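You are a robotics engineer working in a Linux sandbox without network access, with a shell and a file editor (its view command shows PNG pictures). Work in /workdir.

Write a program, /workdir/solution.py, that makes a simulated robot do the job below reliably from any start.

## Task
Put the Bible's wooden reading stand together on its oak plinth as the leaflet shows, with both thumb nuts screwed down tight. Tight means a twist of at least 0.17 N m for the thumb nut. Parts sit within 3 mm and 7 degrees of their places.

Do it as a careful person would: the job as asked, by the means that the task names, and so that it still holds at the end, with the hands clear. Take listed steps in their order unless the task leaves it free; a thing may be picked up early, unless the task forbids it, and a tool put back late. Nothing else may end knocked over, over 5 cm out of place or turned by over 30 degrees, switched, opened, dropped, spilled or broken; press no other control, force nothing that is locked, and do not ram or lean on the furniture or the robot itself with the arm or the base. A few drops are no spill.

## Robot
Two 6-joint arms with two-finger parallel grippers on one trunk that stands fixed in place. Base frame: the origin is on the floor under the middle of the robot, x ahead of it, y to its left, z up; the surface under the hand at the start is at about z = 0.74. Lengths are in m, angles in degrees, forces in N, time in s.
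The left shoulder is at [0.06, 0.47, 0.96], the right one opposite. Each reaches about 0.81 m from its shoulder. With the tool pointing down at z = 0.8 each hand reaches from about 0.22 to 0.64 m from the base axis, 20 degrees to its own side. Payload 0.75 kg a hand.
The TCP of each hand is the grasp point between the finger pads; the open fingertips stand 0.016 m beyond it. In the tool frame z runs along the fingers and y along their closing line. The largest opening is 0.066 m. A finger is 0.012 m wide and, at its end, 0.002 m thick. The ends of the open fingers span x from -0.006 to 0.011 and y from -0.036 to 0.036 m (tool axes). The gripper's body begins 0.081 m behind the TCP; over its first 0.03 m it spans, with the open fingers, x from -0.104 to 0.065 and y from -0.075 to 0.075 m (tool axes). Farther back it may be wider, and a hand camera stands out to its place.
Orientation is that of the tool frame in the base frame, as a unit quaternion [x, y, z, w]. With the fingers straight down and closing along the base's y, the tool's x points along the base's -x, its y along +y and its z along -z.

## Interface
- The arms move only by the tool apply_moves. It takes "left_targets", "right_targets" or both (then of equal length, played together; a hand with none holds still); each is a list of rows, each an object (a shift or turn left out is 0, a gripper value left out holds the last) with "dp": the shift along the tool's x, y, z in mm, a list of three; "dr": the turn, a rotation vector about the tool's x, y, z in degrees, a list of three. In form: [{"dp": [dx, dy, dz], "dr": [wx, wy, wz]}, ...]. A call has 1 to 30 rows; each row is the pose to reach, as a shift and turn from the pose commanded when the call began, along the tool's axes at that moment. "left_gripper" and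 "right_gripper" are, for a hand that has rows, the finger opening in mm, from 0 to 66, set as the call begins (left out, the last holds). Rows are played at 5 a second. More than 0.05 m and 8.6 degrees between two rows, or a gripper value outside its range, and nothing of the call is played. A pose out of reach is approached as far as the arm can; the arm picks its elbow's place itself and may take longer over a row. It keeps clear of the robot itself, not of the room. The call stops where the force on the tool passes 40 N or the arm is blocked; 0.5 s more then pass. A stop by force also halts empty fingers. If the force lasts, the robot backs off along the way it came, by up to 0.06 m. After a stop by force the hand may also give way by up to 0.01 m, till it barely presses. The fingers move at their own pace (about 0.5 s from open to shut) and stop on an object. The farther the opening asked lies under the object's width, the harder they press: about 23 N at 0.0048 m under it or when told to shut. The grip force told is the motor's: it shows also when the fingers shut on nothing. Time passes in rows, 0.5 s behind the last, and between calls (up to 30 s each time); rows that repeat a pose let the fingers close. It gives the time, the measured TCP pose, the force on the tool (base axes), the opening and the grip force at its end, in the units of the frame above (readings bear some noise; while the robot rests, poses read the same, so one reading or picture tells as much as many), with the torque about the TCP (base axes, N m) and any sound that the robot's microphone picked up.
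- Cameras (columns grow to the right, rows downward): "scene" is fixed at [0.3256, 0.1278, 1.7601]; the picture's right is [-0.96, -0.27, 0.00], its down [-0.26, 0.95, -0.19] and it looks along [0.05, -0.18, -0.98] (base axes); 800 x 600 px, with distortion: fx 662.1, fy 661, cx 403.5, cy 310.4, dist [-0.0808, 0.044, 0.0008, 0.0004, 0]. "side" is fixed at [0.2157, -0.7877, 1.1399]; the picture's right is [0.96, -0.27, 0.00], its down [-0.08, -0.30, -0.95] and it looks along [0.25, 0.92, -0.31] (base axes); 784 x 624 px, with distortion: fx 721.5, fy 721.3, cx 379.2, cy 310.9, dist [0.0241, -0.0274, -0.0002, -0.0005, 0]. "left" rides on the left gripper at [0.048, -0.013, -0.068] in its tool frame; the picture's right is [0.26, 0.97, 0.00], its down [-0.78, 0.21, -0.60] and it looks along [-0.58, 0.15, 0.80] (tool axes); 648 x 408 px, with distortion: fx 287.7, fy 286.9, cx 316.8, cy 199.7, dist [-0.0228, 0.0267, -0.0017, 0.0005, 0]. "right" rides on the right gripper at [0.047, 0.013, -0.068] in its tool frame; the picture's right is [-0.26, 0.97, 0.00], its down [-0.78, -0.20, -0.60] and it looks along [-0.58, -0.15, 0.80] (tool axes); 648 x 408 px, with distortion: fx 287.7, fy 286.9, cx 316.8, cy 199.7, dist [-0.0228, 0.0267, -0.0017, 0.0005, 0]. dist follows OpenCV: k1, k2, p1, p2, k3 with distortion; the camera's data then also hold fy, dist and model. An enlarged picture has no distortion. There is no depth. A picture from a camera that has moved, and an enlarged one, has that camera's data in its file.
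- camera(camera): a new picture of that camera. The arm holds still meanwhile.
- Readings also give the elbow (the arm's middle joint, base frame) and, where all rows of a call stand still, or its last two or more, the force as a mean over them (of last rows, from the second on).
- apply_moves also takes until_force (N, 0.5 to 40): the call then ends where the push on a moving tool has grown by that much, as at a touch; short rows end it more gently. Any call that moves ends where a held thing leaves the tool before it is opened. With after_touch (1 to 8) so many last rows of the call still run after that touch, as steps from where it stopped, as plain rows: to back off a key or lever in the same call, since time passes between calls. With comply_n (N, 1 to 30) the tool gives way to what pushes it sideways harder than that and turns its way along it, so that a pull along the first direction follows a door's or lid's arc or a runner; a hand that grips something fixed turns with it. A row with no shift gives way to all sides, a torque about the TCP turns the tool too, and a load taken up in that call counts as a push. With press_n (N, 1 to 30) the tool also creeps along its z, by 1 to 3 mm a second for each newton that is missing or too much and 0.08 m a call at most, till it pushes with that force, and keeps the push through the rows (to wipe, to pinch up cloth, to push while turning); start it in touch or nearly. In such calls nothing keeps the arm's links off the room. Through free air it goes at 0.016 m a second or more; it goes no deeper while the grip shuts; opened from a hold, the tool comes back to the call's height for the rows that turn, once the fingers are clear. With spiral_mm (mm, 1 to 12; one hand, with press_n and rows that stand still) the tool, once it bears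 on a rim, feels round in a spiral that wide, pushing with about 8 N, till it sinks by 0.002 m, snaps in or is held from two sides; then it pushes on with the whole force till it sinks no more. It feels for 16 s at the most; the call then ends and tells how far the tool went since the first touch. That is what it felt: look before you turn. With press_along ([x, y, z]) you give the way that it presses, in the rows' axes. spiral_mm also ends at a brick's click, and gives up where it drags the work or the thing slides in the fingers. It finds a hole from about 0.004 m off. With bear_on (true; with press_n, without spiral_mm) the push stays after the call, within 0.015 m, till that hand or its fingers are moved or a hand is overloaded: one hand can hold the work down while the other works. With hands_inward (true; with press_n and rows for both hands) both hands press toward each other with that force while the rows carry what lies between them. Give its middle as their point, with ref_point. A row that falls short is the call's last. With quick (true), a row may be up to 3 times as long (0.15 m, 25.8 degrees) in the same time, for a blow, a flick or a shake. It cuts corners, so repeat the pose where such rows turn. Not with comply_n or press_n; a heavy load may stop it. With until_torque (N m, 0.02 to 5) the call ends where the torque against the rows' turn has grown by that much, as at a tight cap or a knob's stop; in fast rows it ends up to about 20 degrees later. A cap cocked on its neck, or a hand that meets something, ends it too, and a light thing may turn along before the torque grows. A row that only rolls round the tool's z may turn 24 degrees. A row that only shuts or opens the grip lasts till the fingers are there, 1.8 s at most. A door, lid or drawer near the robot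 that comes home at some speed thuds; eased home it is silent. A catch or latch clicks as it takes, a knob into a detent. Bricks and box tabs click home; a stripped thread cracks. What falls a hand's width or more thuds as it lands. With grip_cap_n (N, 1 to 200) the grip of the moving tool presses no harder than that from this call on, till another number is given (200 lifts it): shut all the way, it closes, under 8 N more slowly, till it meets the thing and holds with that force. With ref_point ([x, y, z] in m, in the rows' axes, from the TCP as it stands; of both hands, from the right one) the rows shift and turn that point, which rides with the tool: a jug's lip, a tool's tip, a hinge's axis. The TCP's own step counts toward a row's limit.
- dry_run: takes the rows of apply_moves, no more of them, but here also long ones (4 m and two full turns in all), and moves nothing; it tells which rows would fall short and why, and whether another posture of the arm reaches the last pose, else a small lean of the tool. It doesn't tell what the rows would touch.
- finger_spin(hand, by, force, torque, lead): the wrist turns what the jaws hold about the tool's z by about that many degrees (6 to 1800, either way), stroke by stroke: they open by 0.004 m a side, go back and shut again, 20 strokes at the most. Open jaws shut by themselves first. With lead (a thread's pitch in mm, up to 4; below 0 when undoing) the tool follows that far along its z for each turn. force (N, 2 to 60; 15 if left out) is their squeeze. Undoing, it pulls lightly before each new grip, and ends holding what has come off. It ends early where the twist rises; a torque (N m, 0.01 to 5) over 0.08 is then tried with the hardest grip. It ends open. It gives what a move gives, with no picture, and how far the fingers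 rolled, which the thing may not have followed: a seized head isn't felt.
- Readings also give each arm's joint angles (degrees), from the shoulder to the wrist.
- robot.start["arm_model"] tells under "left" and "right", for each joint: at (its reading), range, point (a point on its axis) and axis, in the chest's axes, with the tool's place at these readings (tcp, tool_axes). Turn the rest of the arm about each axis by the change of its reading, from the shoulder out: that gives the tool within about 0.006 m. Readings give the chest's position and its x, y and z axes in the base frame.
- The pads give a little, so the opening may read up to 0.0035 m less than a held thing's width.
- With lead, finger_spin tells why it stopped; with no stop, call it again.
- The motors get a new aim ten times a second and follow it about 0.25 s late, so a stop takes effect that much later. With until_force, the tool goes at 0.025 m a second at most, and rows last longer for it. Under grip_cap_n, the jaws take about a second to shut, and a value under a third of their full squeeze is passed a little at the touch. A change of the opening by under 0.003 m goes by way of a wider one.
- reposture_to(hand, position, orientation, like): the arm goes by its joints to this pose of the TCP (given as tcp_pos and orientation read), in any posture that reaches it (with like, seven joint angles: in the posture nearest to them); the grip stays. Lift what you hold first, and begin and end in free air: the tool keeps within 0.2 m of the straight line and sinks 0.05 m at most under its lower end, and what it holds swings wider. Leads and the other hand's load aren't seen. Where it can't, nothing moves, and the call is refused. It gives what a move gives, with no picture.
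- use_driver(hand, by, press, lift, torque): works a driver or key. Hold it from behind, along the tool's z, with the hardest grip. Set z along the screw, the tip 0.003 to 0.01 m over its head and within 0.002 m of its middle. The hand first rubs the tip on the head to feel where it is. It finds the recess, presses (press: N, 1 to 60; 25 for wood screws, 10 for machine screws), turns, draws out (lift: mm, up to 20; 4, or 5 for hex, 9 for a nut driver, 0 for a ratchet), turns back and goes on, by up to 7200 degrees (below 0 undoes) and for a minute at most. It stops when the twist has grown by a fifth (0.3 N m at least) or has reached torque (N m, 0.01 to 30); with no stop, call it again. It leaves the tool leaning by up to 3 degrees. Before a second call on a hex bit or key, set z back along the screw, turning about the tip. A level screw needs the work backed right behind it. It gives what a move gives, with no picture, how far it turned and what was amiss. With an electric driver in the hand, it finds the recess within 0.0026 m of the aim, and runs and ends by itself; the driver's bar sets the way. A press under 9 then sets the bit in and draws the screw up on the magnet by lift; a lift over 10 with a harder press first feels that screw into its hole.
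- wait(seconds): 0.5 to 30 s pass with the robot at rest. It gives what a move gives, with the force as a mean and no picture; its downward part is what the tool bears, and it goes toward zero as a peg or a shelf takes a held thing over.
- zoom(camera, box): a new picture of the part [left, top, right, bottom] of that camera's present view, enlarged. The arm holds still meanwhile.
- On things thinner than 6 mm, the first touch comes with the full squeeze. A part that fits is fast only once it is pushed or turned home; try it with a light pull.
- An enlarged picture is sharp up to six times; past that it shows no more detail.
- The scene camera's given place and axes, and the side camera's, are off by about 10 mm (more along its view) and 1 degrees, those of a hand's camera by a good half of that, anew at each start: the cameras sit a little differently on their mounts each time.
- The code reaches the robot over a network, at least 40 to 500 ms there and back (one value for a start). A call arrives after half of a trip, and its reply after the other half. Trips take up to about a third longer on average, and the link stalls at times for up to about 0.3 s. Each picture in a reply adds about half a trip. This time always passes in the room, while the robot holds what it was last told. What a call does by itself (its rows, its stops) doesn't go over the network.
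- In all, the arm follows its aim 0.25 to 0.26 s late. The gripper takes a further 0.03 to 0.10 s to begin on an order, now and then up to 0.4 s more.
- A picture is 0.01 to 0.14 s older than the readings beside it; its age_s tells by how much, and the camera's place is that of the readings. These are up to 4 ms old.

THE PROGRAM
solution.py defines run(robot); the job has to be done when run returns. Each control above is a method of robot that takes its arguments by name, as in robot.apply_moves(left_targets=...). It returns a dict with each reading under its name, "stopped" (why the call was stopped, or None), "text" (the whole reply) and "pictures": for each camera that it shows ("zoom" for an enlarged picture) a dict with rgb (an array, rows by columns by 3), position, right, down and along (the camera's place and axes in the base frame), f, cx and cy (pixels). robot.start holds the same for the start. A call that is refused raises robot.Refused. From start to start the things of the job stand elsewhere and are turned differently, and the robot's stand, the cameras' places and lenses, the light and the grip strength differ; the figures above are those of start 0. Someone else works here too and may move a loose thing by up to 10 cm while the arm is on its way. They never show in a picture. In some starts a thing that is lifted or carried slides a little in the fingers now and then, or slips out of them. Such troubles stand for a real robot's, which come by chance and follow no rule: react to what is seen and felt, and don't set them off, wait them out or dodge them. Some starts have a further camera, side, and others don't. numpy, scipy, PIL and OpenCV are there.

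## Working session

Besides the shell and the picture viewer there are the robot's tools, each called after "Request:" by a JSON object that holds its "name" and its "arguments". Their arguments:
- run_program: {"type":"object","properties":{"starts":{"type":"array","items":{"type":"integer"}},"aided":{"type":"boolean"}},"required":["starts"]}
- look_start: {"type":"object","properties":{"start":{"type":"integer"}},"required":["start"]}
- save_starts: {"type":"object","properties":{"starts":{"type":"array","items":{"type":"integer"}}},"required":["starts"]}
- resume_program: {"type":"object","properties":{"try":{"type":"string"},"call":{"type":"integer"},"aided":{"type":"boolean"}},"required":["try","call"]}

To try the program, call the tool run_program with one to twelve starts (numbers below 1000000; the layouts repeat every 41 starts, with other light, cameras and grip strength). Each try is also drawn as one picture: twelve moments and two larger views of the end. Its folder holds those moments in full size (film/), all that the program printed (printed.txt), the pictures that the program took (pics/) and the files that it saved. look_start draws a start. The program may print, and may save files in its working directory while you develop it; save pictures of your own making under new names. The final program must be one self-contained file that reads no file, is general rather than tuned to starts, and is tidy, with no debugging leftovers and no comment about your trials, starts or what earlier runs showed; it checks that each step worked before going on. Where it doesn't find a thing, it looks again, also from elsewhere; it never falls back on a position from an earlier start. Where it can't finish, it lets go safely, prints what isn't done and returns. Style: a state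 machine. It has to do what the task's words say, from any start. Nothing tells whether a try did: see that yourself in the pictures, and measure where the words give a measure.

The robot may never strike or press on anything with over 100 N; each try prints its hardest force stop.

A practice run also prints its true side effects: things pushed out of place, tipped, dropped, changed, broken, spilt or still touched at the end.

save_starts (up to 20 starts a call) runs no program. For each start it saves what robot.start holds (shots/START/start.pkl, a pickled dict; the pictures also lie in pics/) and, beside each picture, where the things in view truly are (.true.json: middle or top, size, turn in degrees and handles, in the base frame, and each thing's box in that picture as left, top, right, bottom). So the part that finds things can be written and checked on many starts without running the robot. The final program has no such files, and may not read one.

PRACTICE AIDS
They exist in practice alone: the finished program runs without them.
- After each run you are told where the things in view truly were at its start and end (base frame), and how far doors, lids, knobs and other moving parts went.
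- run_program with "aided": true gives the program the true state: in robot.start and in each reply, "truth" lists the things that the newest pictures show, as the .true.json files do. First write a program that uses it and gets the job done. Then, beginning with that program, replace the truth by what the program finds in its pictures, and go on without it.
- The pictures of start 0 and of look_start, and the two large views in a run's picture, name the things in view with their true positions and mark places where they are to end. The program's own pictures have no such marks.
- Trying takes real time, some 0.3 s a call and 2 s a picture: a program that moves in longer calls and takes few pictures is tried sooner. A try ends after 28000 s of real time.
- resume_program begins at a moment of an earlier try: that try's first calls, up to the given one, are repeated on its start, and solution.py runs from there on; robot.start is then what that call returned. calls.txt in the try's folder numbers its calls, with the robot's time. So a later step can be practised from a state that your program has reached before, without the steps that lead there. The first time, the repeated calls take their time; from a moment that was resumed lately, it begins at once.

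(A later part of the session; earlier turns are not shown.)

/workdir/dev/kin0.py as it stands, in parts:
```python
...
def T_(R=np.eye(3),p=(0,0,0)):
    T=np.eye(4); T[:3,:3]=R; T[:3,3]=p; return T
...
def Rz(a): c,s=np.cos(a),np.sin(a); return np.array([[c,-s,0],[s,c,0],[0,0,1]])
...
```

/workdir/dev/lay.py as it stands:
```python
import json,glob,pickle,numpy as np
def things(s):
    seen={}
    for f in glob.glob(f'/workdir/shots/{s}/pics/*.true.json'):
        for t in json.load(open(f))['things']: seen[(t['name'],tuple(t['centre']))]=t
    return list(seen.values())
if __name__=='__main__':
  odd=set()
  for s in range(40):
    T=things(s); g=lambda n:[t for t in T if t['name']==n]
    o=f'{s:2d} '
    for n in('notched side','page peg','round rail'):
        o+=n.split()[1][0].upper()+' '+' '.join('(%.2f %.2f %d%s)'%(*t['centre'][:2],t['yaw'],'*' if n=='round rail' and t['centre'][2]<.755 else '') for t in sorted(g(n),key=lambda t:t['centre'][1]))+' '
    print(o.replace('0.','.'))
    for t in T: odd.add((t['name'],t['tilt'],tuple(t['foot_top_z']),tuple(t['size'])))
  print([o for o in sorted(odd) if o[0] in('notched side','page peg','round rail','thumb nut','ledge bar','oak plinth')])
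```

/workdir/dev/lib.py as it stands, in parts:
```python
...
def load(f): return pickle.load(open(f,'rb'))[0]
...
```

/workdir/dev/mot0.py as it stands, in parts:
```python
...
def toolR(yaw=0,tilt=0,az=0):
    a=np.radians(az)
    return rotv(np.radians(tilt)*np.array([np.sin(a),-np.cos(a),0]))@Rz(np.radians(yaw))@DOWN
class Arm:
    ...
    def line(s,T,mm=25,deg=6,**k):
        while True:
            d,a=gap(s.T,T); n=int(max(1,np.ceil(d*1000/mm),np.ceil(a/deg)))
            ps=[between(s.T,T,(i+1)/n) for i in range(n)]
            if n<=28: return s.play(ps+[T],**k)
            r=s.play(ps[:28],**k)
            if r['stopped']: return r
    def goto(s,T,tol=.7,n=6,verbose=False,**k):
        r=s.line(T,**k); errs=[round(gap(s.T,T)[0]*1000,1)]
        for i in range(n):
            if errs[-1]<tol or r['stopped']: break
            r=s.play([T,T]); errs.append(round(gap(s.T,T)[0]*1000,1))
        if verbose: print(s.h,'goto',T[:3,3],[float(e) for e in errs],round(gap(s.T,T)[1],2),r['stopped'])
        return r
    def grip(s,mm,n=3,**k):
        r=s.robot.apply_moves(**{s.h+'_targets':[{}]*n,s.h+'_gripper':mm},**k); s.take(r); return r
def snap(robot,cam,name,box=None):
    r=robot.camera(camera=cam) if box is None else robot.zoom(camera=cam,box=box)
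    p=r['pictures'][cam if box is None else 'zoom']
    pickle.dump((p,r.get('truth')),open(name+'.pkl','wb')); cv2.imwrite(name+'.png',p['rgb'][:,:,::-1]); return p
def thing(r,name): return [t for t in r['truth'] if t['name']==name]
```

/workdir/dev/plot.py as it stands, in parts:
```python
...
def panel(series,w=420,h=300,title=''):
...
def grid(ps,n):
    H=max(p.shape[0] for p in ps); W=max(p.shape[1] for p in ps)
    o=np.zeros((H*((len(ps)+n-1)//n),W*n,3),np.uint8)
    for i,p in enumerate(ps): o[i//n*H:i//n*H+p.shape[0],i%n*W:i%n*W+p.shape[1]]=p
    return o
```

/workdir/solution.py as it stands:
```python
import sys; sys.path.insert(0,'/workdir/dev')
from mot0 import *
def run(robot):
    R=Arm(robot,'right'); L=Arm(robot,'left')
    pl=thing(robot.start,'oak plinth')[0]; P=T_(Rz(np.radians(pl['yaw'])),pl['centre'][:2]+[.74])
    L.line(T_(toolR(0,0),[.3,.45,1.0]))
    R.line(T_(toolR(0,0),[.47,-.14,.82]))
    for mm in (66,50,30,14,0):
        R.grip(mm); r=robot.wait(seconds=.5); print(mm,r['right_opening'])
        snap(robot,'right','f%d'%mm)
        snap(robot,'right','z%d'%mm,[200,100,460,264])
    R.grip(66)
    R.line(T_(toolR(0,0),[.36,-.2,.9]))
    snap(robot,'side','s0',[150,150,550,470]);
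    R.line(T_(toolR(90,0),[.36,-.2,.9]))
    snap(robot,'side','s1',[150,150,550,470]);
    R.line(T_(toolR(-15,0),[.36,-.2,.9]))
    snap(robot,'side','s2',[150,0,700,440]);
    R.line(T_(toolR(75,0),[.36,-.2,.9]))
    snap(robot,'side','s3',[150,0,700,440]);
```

View /workdir/start0/pics/000_scene.png

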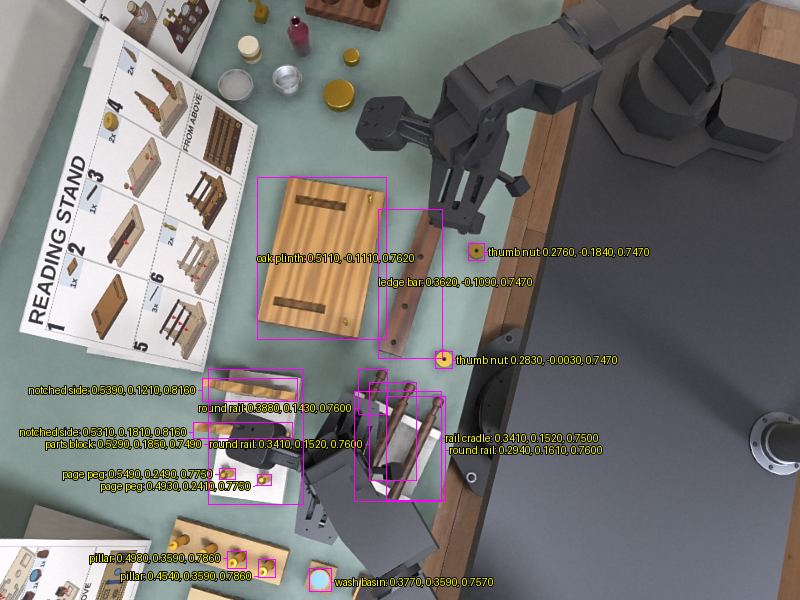

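View /workdir/start0/pics/000_side.png

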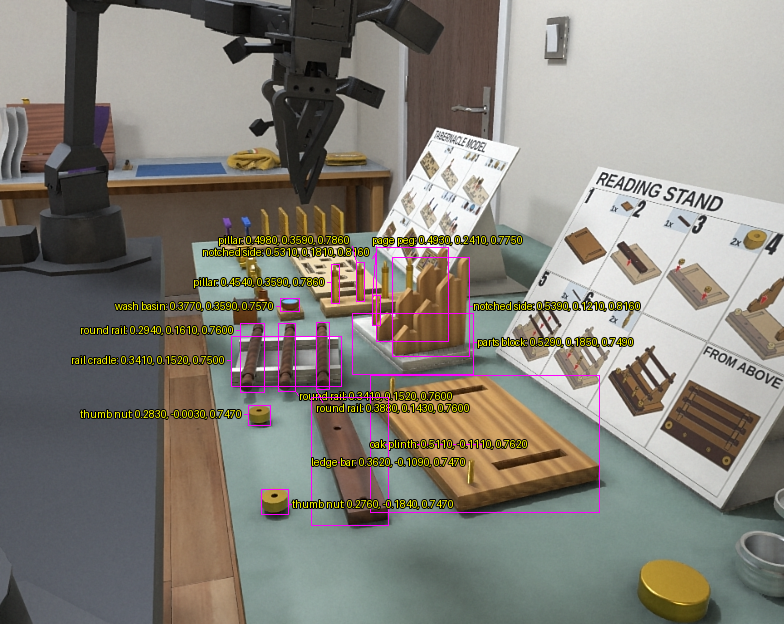

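```bash
cd /workdir; ls runs; ls runs/003_start0/pics runs/006_start0; cat dev/t1.py dev/t2.py dev/plot.py; cat shots/0/pics/000_scene.true.json | head -c 5000
```

```text
003_start0
004_start0
005_start7
005_start9
006_start0
007_start14
008_start0
runs/003_start0/pics:
000_left.json
000_left.png
000_right.json
000_right.png
000_scene.json
000_scene.png
000_side.json
000_side.png
001_zoom.json
001_zoom.png
002_zoom.json
002_zoom.png
003_zoom.json
003_zoom.png
004_zoom.json
004_zoom.png
005_zoom.json
005_zoom.png
006_zoom.json
006_zoom.png
007_zoom.json
007_zoom.png
008_zoom.json
008_zoom.png
009_zoom.json
009_zoom.png
010_zoom.json
010_zoom.png

runs/006_start0:
calls.txt
film
film.png
g0.pkl
g0.png
g1.pkl
g1.png
g2.pkl
g2.png
g3.pkl
g3.png
g4.pkl
g4.png
l0.pkl
l0.png
l1.pkl
l1.png
l2.pkl
l2.png
l3.pkl
l3.png
l4.pkl
l4.png
l5.pkl
l5.png
pics
printed.txt
r0.pkl
r0.png
r1.pkl
r1.png
r2.pkl
r2.png
r3.pkl
r3.png
r4.pkl
r4.png
r5.pkl
r5.png
r6.pkl
r6.png
r7.pkl
r7.png
solution.py
from lib import *
import time
P=flat_pose(.511,-.111,.74,-85*DEG); Lg=flat_pose(.362,-.109,.74,-92*DEG)
ims=[]
for n in 'r0 r1 r2 r3 r4 r5 r6 r7'.split():
    v=View(load(f'/workdir/runs/006_start0/{n}.pkl')); s=Slack(carry(v.told,(0,0,.085)),6,2.5); v.slacks=[s]
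    b=[Body(PLINTH,P),Body(LEDGE,Lg,[Slack(Lg[:3,3],np.array([1,1,0]),np.array([0,0,1]))])]
    t=time.time(); fit([v],b,40)
    print(n,round(time.time()-t,2),[(round(x.seen),round(x.support,2)) for x in b],'base',(s.value*s.scale)[:3]*1000,(s.value*s.scale)[3:]/DEG, 'cam',desc(inverse(v.told)@v.pose))
    ims.append(overlay(v,b,S=1.3))
cv2.imwrite('/tmp/m.png',grid([ims[i] for i in (0,2,4,6)],2))
from lib import *
P=flat_pose(.511,-.111,.74,-85*DEG); Lg=flat_pose(.362,-.109,.74,-92*DEG); B=flat_pose(.529,.185,.74,-82*DEG)
pic=lambda i:loadpng(f'/workdir/runs/003_start0/pics/{i:03d}_zoom.png')
blk=Shape(WHITE); blk.box((-95,-55,0),(95,55,18))
v=View(pic(8)); s=Slack(v.told[:3,3],10,1); v.slacks=[s]
pl=lambda T:[Slack(T[:3,3],np.array([.5,.5,0]),np.array([0,0,.4]))]
b=[Body(PLINTH,P,pl(P)),Body(LEDGE,Lg,pl(Lg))]
fit([v],b,60); print([(x.seen,x.support) for x in b],s.value)
v3=View(pic(6),v.pose); v4=View(pic(7),v.pose)
s3=Slack(v.told[:3,3],1,.1); v3.slacks=[s3]; bb=[Body(blk,B,pl(B))]; fit([v3],bb,30); print(bb[0].support,s3.value)
B=bb[0].pose
for c in [(.539,.121,.746),(.531,.181,.746),(.493,.241,.746),(.549,.249,.746)]: print(carry(inverse(B),c)*1000)
F=frame(np.array([[0,0,1],[1,0,0],[0,1,0.]]))
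a=ortho(v3,B@shift(.071,0,.006)@F,(-65,65),(0,150),S=7)
b_=ortho(v3,B@shift(-.06,-.028,.006)@F,(-20,20),(0,70),S=12,step=5)
c=ortho(v4,flat_pose(.283,-.003,.74,-5*DEG-90*DEG)@F,(-25,25),(-10,30),S=10,step=5)
vl=View(load('/workdir/runs/006_start0/l4.pkl'))
o=np.zeros((1050,1420,3),np.uint8); o[:,:910]=a; o[:640,920:1400]=b_[100:740]; o[650:,920:]=c
cv2.imwrite('/tmp/m.png',o)
import numpy as np, cv2
def panel(series,w=420,h=300,title=''):
    im=np.full((h,w,3),255,np.uint8)
    X=np.concatenate([s[0] for s in series]); Y=np.concatenate([s[1] for s in series])
    x0,x1,y0,y1=X.min(),X.max()+1e-9,Y.min(),Y.max()+1e-9
    f=lambda x,y:(int(45+(x-x0)/(x1-x0)*(w-55)),int(h-22-(y-y0)/(y1-y0)*(h-42)))
    for t in np.linspace(0,1,5):
        x=x0+t*(x1-x0); y=y0+t*(y1-y0)
        cv2.line(im,f(x,y0),f(x,y1),(225,225,225)); cv2.line(im,f(x0,y),f(x1,y),(225,225,225))
        cv2.putText(im,'%.3g'%x,(f(x,y0)[0]-15,h-6),0,.35,(0,0,0)); cv2.putText(im,'%.3g'%y,(2,f(x0,y)[1]+4),0,.35,(0,0,0))
    cols=[(200,0,0),(0,0,220),(0,150,0),(0,140,200),(150,0,150),(80,80,80)]
    for k,s in enumerate(series):
        P=[f(a,b) for a,b in zip(s[0],s[1])]
        for p in P: cv2.circle(im,p,2,cols[k%6],-1)
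        if len(s)<3: cv2.polylines(im,[np.array(P)],False,cols[k%6],1,cv2.LINE_AA)
    cv2.putText(im,title,(50,13),0,.45,(0,0,0)); return im
def grid(ps,n):
    H=max(p.shape[0] for p in ps); W=max(p.shape[1] for p in ps)
    o=np.zeros((H*((len(ps)+n-1)//n),W*n,3),np.uint8)
    for i,p in enumerate(ps): o[i//n*H:i//n*H+p.shape[0],i%n*W:i%n*W+p.shape[1]]=p
    return o
{"time_s": 0.0, "things": [{"name": "oak plinth", "centre": [0.511, -0.111, 0.762], "size": [0.24, 0.16, 0.044], "yaw": -85.0, "tilt": 0, "foot_top_z": [0.74, 0.784], "box": [257, 177, 386, 339]}, {"name": "notched side", "centre": [0.531, 0.181, 0.816], "size": [0.012, 0.11, 0.14], "yaw": -82.0, "tilt": 0, "foot_top_z": [0.746, 0.886], "box": [193, 422, 292, 438]}, {"name": "page peg", "centre": [0.493, 0.241, 0.775], "size": [0.013, 0.013, 0.058], "yaw": -82.0, "tilt": 0, "foot_top_z": [0.746, 0.804], "box": [257, 474, 271, 485]}, {"name": "notched side", "centre": [0.539, 0.121, 0.816], "size": [0.012, 0.11, 0.14], "yaw": -82.0, "tilt": 0, "foot_top_z": [0.746, 0.886], "box": [202, 378, 297, 401]}, {"name": "page peg", "centre": [0.549, 0.249, 0.775], "size": [0.013, 0.013, 0.058], "yaw": -82.0, "tilt": 0, "foot_top_z": [0.746, 0.804], "box": [219, 468, 235, 479]}, {"name": "round rail", "centre": [0.294, 0.161, 0.76], "size": [0.212, 0.016, 0.016], "yaw": -101.0, "tilt": 0, "foot_top_z": [0.752, 0.768], "box": [386, 396, 445, 500]}, {"name": "round rail", "centre": [0.341, 0.152, 0.76], "size": [0.212, 0.016, 0.016], "yaw": -101.0, "tilt": 0, "foot_top_z": [0.752, 0.768], "box": [369, 382, 416, 480]}, {"name": "round rail", "centre": [0.388, 0.143, 0.76], "size": [0.212, 0.016, 0.016], "yaw": -101.0, "tilt": 0, "foot_top_z": [0.752, 0.768], "box": [358, 369, 387, 414]}, {"name": "ledge bar", "centre":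 [0.362, -0.109, 0.747], "size": [0.24, 0.038, 0.014], "yaw": -92.0, "tilt": 0, "foot_top_z": [0.74, 0.754], "box": [378, 209, 442, 358]}, {"name": "thumb nut", "centre": [0.283, -0.003, 0.747], "size": [0.025, 0.025, 0.015], "yaw": 46.0, "tilt": 0, "foot_top_z": [0.74, 0.755], "box": [435, 351, 452, 368]}, {"name": "thumb nut", "centre": [0.276, -0.184, 0.747], "size": [0.025, 0.025, 0.015], "yaw": 6.0, "tilt": 0, "foot_top_z": [0.74, 0.755], "box": [468, 243, 484, 260]}, {"name": "rail cradle", "centre": [0.341, 0.152, 0.75], "size": [0.12, 0.144, 0.021], "yaw": -101.0, "tilt": 0, "foot_top_z": [0.74, 0.761], "box": [354, 391, 441, 501]}, {"name": "parts block", "centre": [0.529, 0.185, 0.749], "size": [0.19, 0.11, 0.018], "yaw": -82.0, "tilt": 0, "foot_top_z": [0.74, 0.758], "box": [208, 369, 303, 504]}, {"name": "pillar", "centre": [0.454, 0.359, 0.786], "size": [0.012, 0.012, 0.08], "yaw": -90.0, "tilt": 0, "foot_top_z": [0.746, 0.826], "box": [258, 559, 275, 577]}, {"name": "wash basin", "centre": [0.377, 0.359, 0.757], "size": [0.03, 0.03, 0.022], "yaw": -90.0, "tilt": 0, "foot_top_z": [0.746, 0.768], "box": [309, 568, 331, 591]}, {"name": "pillar", "centre": [0.498, 0.359, 0.786], "size": [0.012, 0.012, 0.08], "yaw": -90.0, "tilt": 0, "foot_top_z": [0.746, 0.826], "box": [227, 551, 246, 568]}]}
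```

```bash
cd /workdir; cat dev/exp4.py; cat runs/007_start14/printed.txt | cut -c1-400 | tail -30; python3 - <<'E'
import sys; sys.path.insert(0,'dev')
from lay import *
for s in range(40):
    T=things(s); g=lambda n:[t for t in T if t['name']==n]
    p=g('oak plinth')[0]; l=g('ledge bar')
    c=np.array(p['centre'][:2]); a=np.radians(p['yaw']); R=np.array([[np.cos(a),-np.sin(a)],[np.sin(a),np.cos(a)]])
    pts=[c+R@np.array(q) for q in [(-.085,.02),(.085,.02),(-.102,-.058),(.102,-.058)]]
    d=lambda q,y:np.hypot(q[0]-.06,q[1]-y)
    print(s,p['centre'][:2],p['yaw'],'R',[round(float(d(q,-.47)),2) for q in pts],'L',[round(float(d(q,.47)),2) for q in pts], 'ledge',(l[0]['centre'][:2],l[0]['yaw']) if l else None)
E
```

```text
import sys; sys.path.insert(0,'/workdir/dev')
from kin0 import *
import pickle
def run(robot):
    r=robot.start; h='right'; log=[]
    C=readT(r,h); C[:3,:3]=np.diag([-1,1,-1.])
    def go(qs,tag):
        nonlocal r,C
        Ts=[fk(h,q) for q in qs]
        r=robot.apply_moves(**{h+'_targets':[row(C,T) for T in Ts]})
        C=Ts[-1]
        log.append((tag,qs[-1],ik(h,readT(r,h)),readq(r,h),r[h+'_wrist_force'],r[h+'_wrist_torque'],r['time_s'],r['stopped']))
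    q0=ik(h,C); q1=ik(h,T_(np.diag([-1,1,-1.]),[.40,-.16,.93]))
    go([q0+(q1-q0)*(i+1)/10 for i in range(10)]+[q1]*3,'go')
    q=q1.copy()
    for step,n,rows in [(.5,4,1),(0,20,1),(.02,30,1),(.1,30,1),(-.5,6,1),(0,10,10),(-.1,30,6),(.3,20,1)]:
        for k in range(n):
            q=q+np.radians(step); go([q]*rows,str(step))
    pickle.dump(log,open('log.pkl','wb'))
0 [0.511, -0.111] -85.0 R [0.64, 0.55, 0.6, 0.47] L [0.68, 0.82, 0.62, 0.8] ledge ([0.362, -0.109], -92.0)
1 [0.576, -0.176] -97.0 R [0.66, 0.56, 0.62, 0.49] L [0.79, 0.9, 0.71, 0.86] ledge ([0.408, -0.178], -86.0)
2 [0.556, -0.054] -95.0 R [0.72, 0.61, 0.69, 0.54] L [0.68, 0.79, 0.61, 0.75] ledge ([0.415, -0.122], -92.0)
3 [0.602, -0.185] -86.0 R [0.67, 0.6, 0.61, 0.52] L [0.8, 0.93, 0.73, 0.91] ledge ([0.424, -0.21], -81.0)
4 [0.563, -0.25] 92.0 R [0.5, 0.57, 0.58, 0.64] L [0.94, 0.8, 1.0, 0.83] ledge ([0.423, -0.215], -89.0)
5 [0.494, -0.103] 90.0 R [0.5, 0.61, 0.56, 0.68] L [0.78, 0.64, 0.84, 0.68] ledge ([0.375, -0.11], -88.0)
6 [0.558, -0.108] -88.0 R [0.68, 0.59, 0.64, 0.51] L [0.71, 0.84, 0.65, 0.81] ledge ([0.411, -0.039], -86.0)
7 [0.582, -0.135] -103.0 R [0.7, 0.58, 0.66, 0.51] L [0.77, 0.87, 0.69, 0.82] ledge ([0.438, -0.21], -88.0)
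8 [0.561, -0.141] -82.0 R [0.66, 0.59, 0.6, 0.51] L [0.73, 0.87, 0.67, 0.85] ledge ([0.414, -0.114], -90.0)
9 [0.552, -0.084] -86.0 R [0.69, 0.6, 0.65, 0.52] L [0.69, 0.82, 0.62, 0.79] ledge ([0.423, -0.073], -91.0)
10 [0.56, -0.077] -83.0 R [0.7, 0.61, 0.65, 0.54] L [0.69, 0.82, 0.62, 0.8] ledge ([0.425, -0.06], -88.0)
11 [0.63, -0.077] -81.0 R [0.75, 0.68, 0.69, 0.6] L [0.74, 0.87, 0.67, 0.84] ledge ([0.45, -0.108], -82.0)
12 [0.519, -0.122] -82.0 R [0.64, 0.56, 0.59, 0.48] L [0.69, 0.83, 0.63, 0.82] ledge ([0.384, -0.106], -89.0)
13 [0.54, -0.101] -96.0 R [0.68, 0.57, 0.64, 0.49] L [0.71, 0.82, 0.63, 0.78] ledge ([0.392, -0.126], -83.0)
14 [0.535, -0.274] 90.0 R [0.47, 0.53, 0.54, 0.61] L [0.95, 0.8, 1.0, 0.83] ledge ([0.383, -0.295], -100.0)
15 [0.536, -0.087] -98.0 R [0.69, 0.57, 0.66, 0.5] L [0.7, 0.81, 0.62, 0.77] ledge ([0.384, -0.084], -94.0)
16 [0.548, -0.241] -85.0 R [0.59, 0.54, 0.53, 0.46] L [0.8, 0.95, 0.75, 0.93] ledge ([0.361, -0.27], -68.0)
17 [0.582, -0.107] -87.0 R [0.7, 0.61, 0.65, 0.54] L [0.73, 0.86, 0.66, 0.83] ledge ([0.424, -0.118], -94.0)
18 [0.552, -0.153] -88.0 R [0.65, 0.57, 0.6, 0.49] L [0.74, 0.87, 0.68, 0.85] ledge ([0.412, -0.098], -97.0)
19 [0.546, -0.107] -96.0 R [0.68, 0.57, 0.64, 0.5] L [0.71, 0.83, 0.64, 0.79] ledge ([0.387, -0.202], -86.0)
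20 [0.526, -0.134] -105.0 R [0.65, 0.53, 0.63, 0.46] L [0.73, 0.83, 0.66, 0.79] ledge ([0.356, -0.067], -84.0)
21 [0.562, -0.265] 94.0 R [0.5, 0.56, 0.58, 0.63] L [0.96, 0.81, 1.01, 0.84] ledge ([0.437, -0.237], -89.0)
22 [0.521, -0.132] -100.0 R [0.65, 0.53, 0.62, 0.46] L [0.72, 0.83, 0.65, 0.79] ledge ([0.36, -0.064], -77.0)
23 [0.544, -0.109] 82.0 R [0.53, 0.65, 0.58, 0.72] L [0.8, 0.68, 0.87, 0.74] ledge ([0.386, -0.181], -87.0)
24 [0.598, -0.106] -88.0 R [0.71, 0.63, 0.67, 0.55] L [0.74, 0.87, 0.67, 0.83] ledge ([0.439, -0.147], -93.0)
25 [0.576, -0.179] -80.0 R [0.64, 0.59, 0.58, 0.51] L [0.77, 0.91, 0.71, 0.9] ledge ([0.399, -0.224], -97.0)
26 [0.515, -0.11] -90.0 R [0.65, 0.55, 0.61, 0.47] L [0.69, 0.82, 0.62, 0.79] ledge ([0.387, -0.095], 85.0)
27 [0.608, -0.165] -89.0 R [0.69, 0.61, 0.63, 0.53] L [0.79, 0.92, 0.72, 0.89] ledge ([0.445, -0.229], -94.0)
28 [0.514, -0.024] -90.0 R [0.71, 0.6, 0.68, 0.52] L [0.63, 0.75, 0.56, 0.72] ledge ([0.368, -0.011], -83.0)
29 [0.562, -0.114] -85.0 R [0.68, 0.6, 0.63, 0.52] L [0.72, 0.85, 0.65, 0.83] ledge ([0.429, -0.204], -89.0)
30 [0.591, -0.19] -84.0 R [0.65, 0.59, 0.6, 0.51] L [0.79, 0.93, 0.73, 0.91] ledge ([0.45, -0.222], -89.0)
31 [0.594, -0.089] -92.0 R [0.73, 0.63, 0.68, 0.55] L [0.73, 0.85, 0.66, 0.81] ledge ([0.44, -0.2], 89.0)
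32 [0.539, -0.015] -78.0 R [0.72, 0.64, 0.67, 0.56] L [0.62, 0.76, 0.56, 0.74] ledge ([0.369, -0.073], -85.0)
33 [0.525, -0.071] -90.0 R [0.69, 0.58, 0.65, 0.5] L [0.67, 0.79, 0.6, 0.76] ledge ([0.369, -0.195], -84.0)
34 [0.552, -0.026] -86.0 R [0.73, 0.63, 0.69, 0.56] L [0.65, 0.78, 0.58, 0.75] ledge ([0.384, -0.073], -83.0)
35 [0.565, -0.06] -90.0 R [0.72, 0.62, 0.68, 0.54] L [0.69, 0.81, 0.62, 0.77] ledge ([0.425, -0.06], -88.0)
36 [0.534, -0.027] -85.0 R [0.72, 0.62, 0.68, 0.54] L [0.64, 0.77, 0.57, 0.74] ledge ([0.359, -0.09], -105.0)
37 [0.504, -0.172] -92.0 R [0.6, 0.51, 0.56, 0.43] L [0.73, 0.86, 0.66, 0.83] ledge ([0.355, -0.163], -103.0)
38 [0.568, -0.131] 87.0 R [0.55, 0.65, 0.61, 0.72] L [0.84, 0.71, 0.9, 0.76] ledge ([0.437, -0.126], -89.0)
39 [0.6, -0.027] -95.0 R [0.77, 0.66, 0.74, 0.59] L [0.7, 0.8, 0.63, 0.76] ledge ([0.417, -0.044], -66.0)
```

```bash
cd /workdir; cat runs/007_start14/solution.py; ls runs/007_start14; cat runs/007_start14/calls.txt | head -30; cat runs/007_start14/printed.txt | head
```

```text
import sys; sys.path.insert(0,'/workdir/dev')
from kin0 import *
import pickle
def run(robot):
    r=robot.start; h='right'; log=[]
    C=readT(r,h); C[:3,:3]=np.diag([-1,1,-1.])
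    def go(qs,tag):
        nonlocal r,C
        Ts=[fk(h,q) for q in qs]
        r=robot.apply_moves(**{h+'_targets':[row(C,T) for T in Ts]})
        C=Ts[-1]
        log.append((tag,qs[-1],ik(h,readT(r,h)),readq(r,h),r[h+'_wrist_force'],r[h+'_wrist_torque'],r['time_s'],r['stopped']))
    q0=ik(h,C); q1=ik(h,T_(np.diag([-1,1,-1.]),[.40,-.16,.93]))
    go([q0+(q1-q0)*(i+1)/10 for i in range(10)]+[q1]*3,'go')
    q=q1.copy()
    for step,n,rows in [(.5,4,1),(0,20,1),(.02,30,1),(.1,30,1),(-.5,6,1),(0,10,10),(-.1,30,6),(.3,20,1)]:
        for k in range(n):
            q=q+np.radians(step); go([q]*rows,str(step))
    pickle.dump(log,open('log.pkl','wb'))
calls.txt
film
film.png
log.pkl
pics
printed.txt
solution.py
1 3.3 s apply_moves
2 4.3 s apply_moves
3 5.4 s apply_moves
4 6.4 s apply_moves
5 7.4 s apply_moves
6 8.4 s apply_moves
7 9.4 s apply_moves
8 10.3 s apply_moves
9 11.4 s apply_moves
10 12.4 s apply_moves
11 13.4 s apply_moves
12 14.4 s apply_moves
13 15.4 s apply_moves
14 16.4 s apply_moves
15 17.4 s apply_moves
16 18.4 s apply_moves
17 19.3 s apply_moves
18 20.3 s apply_moves
19 21.3 s apply_moves
20 22.3 s apply_moves
21 23.3 s apply_moves
22 24.3 s apply_moves
23 25.3 s apply_moves
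24 26.3 s apply_moves
25 27.3 s apply_moves
26 28.3 s apply_moves
27 29.3 s apply_moves
28 30.4 s apply_moves
29 31.4 s apply_moves
30 32.4 s apply_moves
```

View /workdir/runs/007_start14/film.png

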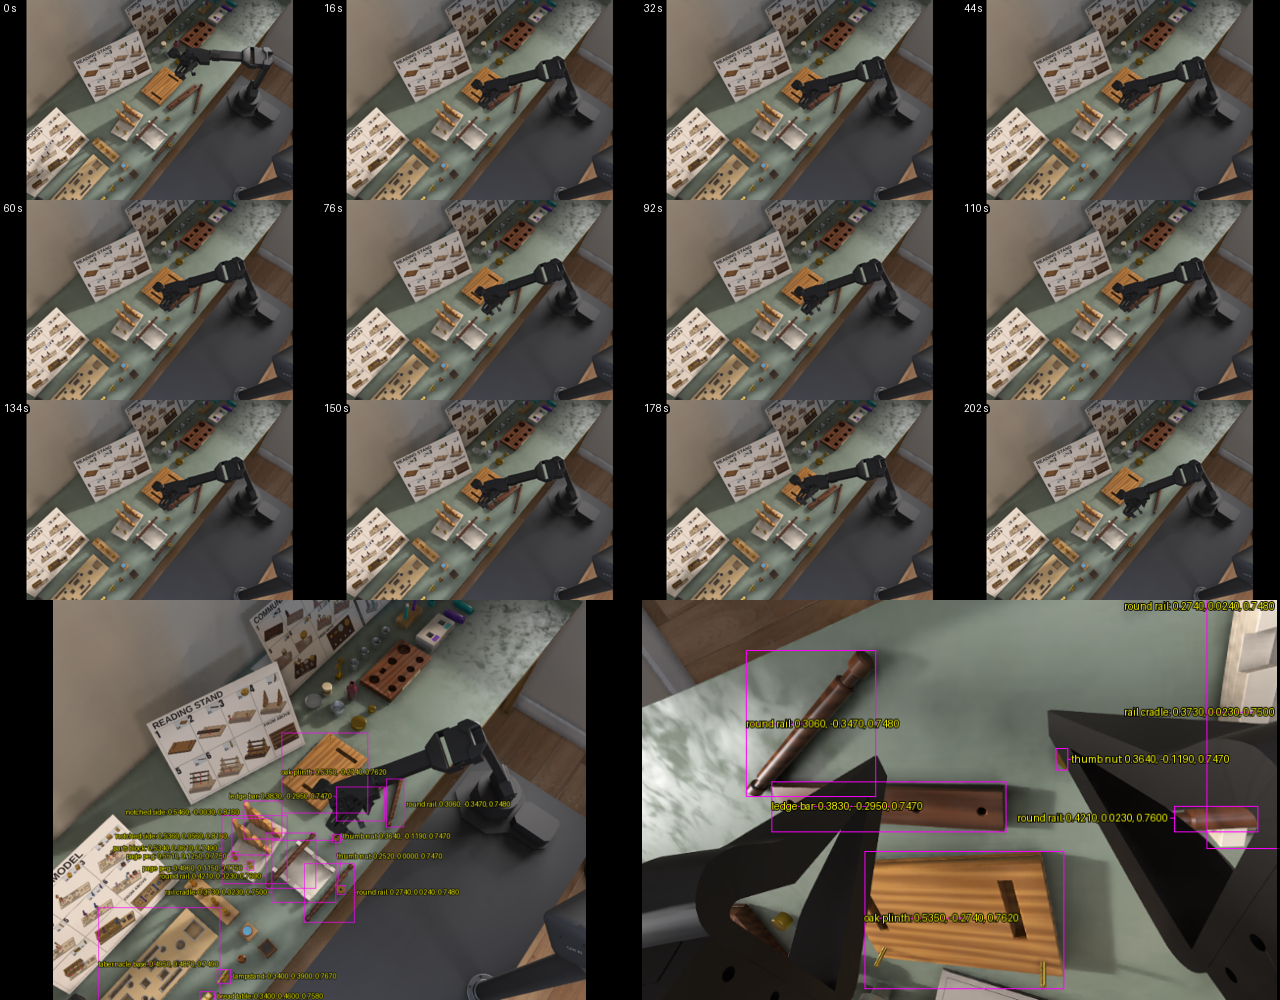

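```bash
cd /workdir; cat dev/exp5.py; cat runs/008_start0/printed.txt | cut -c1-300 | head -30
```

```text
import sys; sys.path.insert(0,'/workdir/dev')
from mot0 import *
def run(robot):
    R=Arm(robot,'right'); L=Arm(robot,'left')
    pl=thing(robot.start,'oak plinth')[0]; P=T_(Rz(np.radians(pl['yaw'])),pl['centre'][:2]+[.74])
    L.line(T_(toolR(0,0),[.3,.45,1.0]))
    R.line(T_(toolR(0,0),[.47,-.14,.82]))
    for mm in (66,50,30,14,0):
        R.grip(mm); r=robot.wait(seconds=.5); print(mm,r['right_opening'])
        snap(robot,'right','f%d'%mm)
        snap(robot,'right','z%d'%mm,[200,100,460,264])
    R.grip(66)
    R.line(T_(toolR(0,0),[.36,-.2,.9]))
    snap(robot,'side','s0',[150,150,550,470]);
    R.line(T_(toolR(90,0),[.36,-.2,.9]))
    snap(robot,'side','s1',[150,150,550,470]);
    R.line(T_(toolR(-15,0),[.36,-.2,.9]))
    snap(robot,'side','s2',[150,0,700,440]);
    R.line(T_(toolR(75,0),[.36,-.2,.9]))
    snap(robot,'side','s3',[150,0,700,440]);
66 0.066
50 0.0502
30 0.03
14 0.0139
0 0.0
```

```bash
cd /workdir; cat dev/exp3.py; cat > dev/exp6.py <<'E'
import sys; sys.path.insert(0,'/workdir/dev')
from mot0 import *
def run(robot):
    R=Arm(robot,'right'); L=Arm(robot,'left')
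    pl=thing(robot.start,'oak plinth')[0]; P=T_(Rz(np.radians(pl['yaw'])),pl['centre'][:2]+[.74])
    L.line(T_(toolR(0,0),[.3,.45,1.0]))
    s=(P@[.102,-.058,0,1])[:3]
    R.line(T_(toolR(0,0),[s[0],s[1],.86])); R.grip(40)
    R.goto(T_(toolR(0,0),[s[0]-.002,s[1],.81]),tol=1.5,n=2,verbose=True)
    snap(robot,'right','a')
    R.goto(T_(toolR(0,0),[s[0]-.002,s[1],.783]),tol=1.5,n=2,verbose=True)
    r=R.grip(0); print(r['text'])
    snap(robot,'right','b')
    r=R.line(T_(toolR(0,0),[s[0]-.0,s[1]-.10,.783]),mm=6); print(r['text'])
    snap(robot,'right','c')
    R.grip(40)
    R.line(T_(toolR(0,0),[s[0]-.0,s[1]-.10,.9]))
    print(thing(robot.camera(camera='scene'),'oak plinth'))
E
cp dev/exp6.py solution.py
```

```text
import sys; sys.path.insert(0,'/workdir/dev')
from mot0 import *
def run(robot):
    R=Arm(robot,'right'); L=Arm(robot,'left')
    pl=thing(robot.start,'oak plinth')[0]; P=T_(Rz(np.radians(pl['yaw'])),pl['centre'][:2]+[.74])
    k=0
    for p,yaw,tilt in [([.42,-.11,.92],0,0),([.42,-.11,.84],0,0),([.40,-.2,.84],30,0),([.38,-.03,.84],-20,0),([.46,-.21,.82],90,0),([.33,-.15,.84],0,0),([.30,-.1,.80],0,0),([.42,-.11,.84],0,0)]:
        R.goto(T_(toolR(yaw,tilt),p),verbose=True); snap(robot,'right','r%d'%k); k+=1
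    k=0
    for p,yaw,tilt in [([.45,.2,.96],0,0),([.46,.26,.9],-45,0),([.46,.30,.88],-90,0),([.33,.18,.85],0,0),([.35,.22,.85],-80,0),([.3,.45,1.0],0,0)]:
        L.goto(T_(toolR(yaw,tilt),p),verbose=True); snap(robot,'left','l%d'%k); k+=1
    # pinch between the near slot and the plinth's end
    g=(P@[.104,.018,.03,1])[:3]; Rg=toolR(pl['yaw']+90)
    R.goto(T_(Rg,g+[0,0,.05]),verbose=True,right_gripper=36)
    R.goto(T_(Rg,g+[0,0,.01]),verbose=True); snap(robot,'right','g0')
    r=R.line(T_(Rg,g+[0,0,-.006]),mm=3,until_force=8); print(r['text']); snap(robot,'right','g1')
    r=R.grip(0); print(r['right_opening'],r['right_grip_force']); snap(robot,'right','g2')
    T=R.T.copy()
    r=R.line(T_(T[:3,:3],T[:3,3]+[.02,-.07,0]),mm=5); print(r['text']); snap(robot,'right','g3')
    T=R.T.copy()
    r=R.line(T_(Rz(np.radians(-35))@T[:3,:3],T[:3,3]),deg=2); print(r['text']); snap(robot,'right','g4')
    R.grip(36); T=R.T.copy(); R.line(T_(T[:3,:3],T[:3,3]+[0,0,.1]))
```

Request:
{"name": "run_program", "arguments": {"starts": [0], "aided": true}}

```text
start 0: the program ran to its end; ended at 21 s after 14 calls; force stops 0; side effects: none; picture: runs/009_start0/film.png
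truly, at the start (base frame, m): oak plinth middle [0.511, -0.111, 0.762], turned -85.0 degrees; notched side middle [0.531, 0.181, 0.816], turned -82.0 degrees; page peg middle [0.493, 0.241, 0.775], turned -82.0 degrees; notched side middle [0.539, 0.121, 0.816], turned -82.0 degrees; page peg middle [0.549, 0.249, 0.775], turned -82.0 degrees; round rail middle [0.294, 0.161, 0.76], turned -101.0 degrees; round rail middle [0.341, 0.152, 0.76], turned -101.0 degrees; round rail middle [0.388, 0.143, 0.76], turned -101.0 degrees; ledge bar middle [0.362, -0.109, 0.747], turned -92.0 degrees; thumb nut middle [0.283, -0.003, 0.747], turned 46.0 degrees; thumb nut middle [0.276, -0.184, 0.747], turned 6.0 degrees; rail cradle middle [0.341, 0.152, 0.75], turned -101.0 degrees; parts block middle [0.529, 0.185, 0.749], turned -82.0 degrees; pillar middle [0.454, 0.359, 0.786], turned -90.0 degrees; wash basin middle [0.377, 0.359, 0.757], turned -90.0 degrees; pillar middle [0.498, 0.359, 0.786], turned -90.0 degrees
truly, at the end (base frame, m): oak plinth middle [0.497, -0.205, 0.762], turned -75.0 degrees; notched side middle [0.531, 0.181, 0.816], turned -82.0 degrees; page peg middle [0.493, 0.241, 0.775], turned -82.0 degrees; notched side middle [0.539, 0.121, 0.816], turned -82.0 degrees; page peg middle [0.549, 0.249, 0.775], turned -82.0 degrees; round rail middle [0.294, 0.161, 0.76], turned -101.0 degrees; round rail middle [0.341, 0.152, 0.76], turned -101.0 degrees; round rail middle [0.388, 0.143, 0.76], turned -101.0 degrees; ledge bar middle [0.362, -0.109, 0.747], turned -92.0 degrees; thumb nut middle [0.283, -0.003, 0.747], turned 46.0 degrees; thumb nut middle [0.276, -0.184, 0.747], turned 6.0 degrees; tin lid middle [0.565, -0.39, 0.749], turned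 90.0 degrees; flask cap middle [0.565, -0.465, 0.748], turned 90.0 degrees; lampstand middle [0.34, 0.49, 0.767], turned -84.0 degrees; basin foot middle [0.34, 0.425, 0.754], turned -90.0 degrees; bread tin middle [0.655, -0.39, 0.755], turned -90.0 degrees
right goto [ 0.4601 -0.2177  0.81  ] [2.4, 0.7] 0.16 None
right goto [ 0.4601 -0.2177  0.783 ] [1.4] 0.0 None
time_s: 13.1
left_tcp_pos: [0.2993, 0.4494, 1.0025]
left_orientation: [0.001, 1.0, -0.001, 0.005]
left_wrist_force: [4.8, -1.2, 0.0]
left_mean force: [6.04, -0.89, 0.14]
left_wrist_torque: [0.07, -0.17, 0.05]
left_opening: 0.066
left_grip_force: 0.1
left_joint angles: [4.8, -21.8, 0.0, 123.0, 0.1, 78.2, 4.7]
left_elbow: [0.0041, 0.475, 1.2609]
right_tcp_pos: [0.4584, -0.2173, 0.7817]
right_orientation: [-0.001, 1.0, 0.0, 0.0]
right_wrist_force: [0.0, 0.3, 5.2]
right_mean force: [0.7, 1.68, 4.89]
right_wrist_torque: [0.11, -0.02, -0.14]
right_opening: 0.0036
right_grip_force: 22.9
right_joint angles: [32.4, 37.9, 0.0, 88.8, 0.0, 53.4, 32.2]
right_elbow: [0.255, -0.346, 1.16]
right joints allow a turn about the tool's z of: [140.0, -200.0]
chest position: [-0.0, -0.0, 0.9598]
chest axes: [[1.0, 0.0, 0.0001], [0.0, 1.0, 0.0], [-0.0001, 0.0, 1.0]]
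time_s: 17.6
left_tcp_pos: [0.299, 0.4494, 1.0024]
left_orientation: [0.001, 1.0, -0.002, 0.005]
left_wrist_force: [4.6, -0.4, -0.2]
left_wrist_torque: [0.07, -0.11, 0.03]
left_opening: 0.066
left_grip_force: 0.1
left_joint angles: [4.8, -21.9, 0.0, 123.1, 0.1, 78.2, 4.7]
left_elbow: [0.0041, 0.475, 1.2609]
right_tcp_pos: [0.461, -0.315, 0.7823]
right_orientation: [-0.008, 1.0, 0.001, 0.001]
right_wrist_force: [15.2, 7.4, -10.2]
right_wrist_torque: [-0.16, 0.28, 0.04]
right_opening: 0.0033
right_grip_force: 23.1
right_joint angles: [21.1, 31.6, 0.0, 100.8, 0.1, 47.6, 20.1]
right_elbow: [0.2541, -0.3951, 1.1839]
right joints allow a turn about the tool's z of: [150.0, -190.0]
chest position: [0.0001, -0.0, 0.9598]
chest axes: [[1.0, 0.0, -0.0001], [0.0, 1.0, 0.0], [0.0001, 0.0, 1.0]]
[{'name': 'oak plinth', 'centre': [0.497, -0.205, 0.762], 'size': [0.24, 0.16, 0.044], 'yaw': -75.0, 'tilt': 0, 'foot_top_z': [0.74, 0.784]}]
```

```bash
cd /workdir
cat > dev/t4.py <<'E'
from lib import *
log=pickle.load(open('/workdir/runs/007_start14/log.pkl','rb'))
c=np.degrees([l[1] for l in log]); q=np.degrees([l[2] for l in log]); n=np.arange(len(log))
ps=[panel([(n,c[:,j]-c[0,j]),(n,q[:,j]-c[0,j])],w=620,h=330,title='joint %d'%j) for j in range(6)]
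cv2.imwrite('/tmp/m.png',grid(ps,2))
E
cd dev; python3 t4.py
```

```text
(no output)
```

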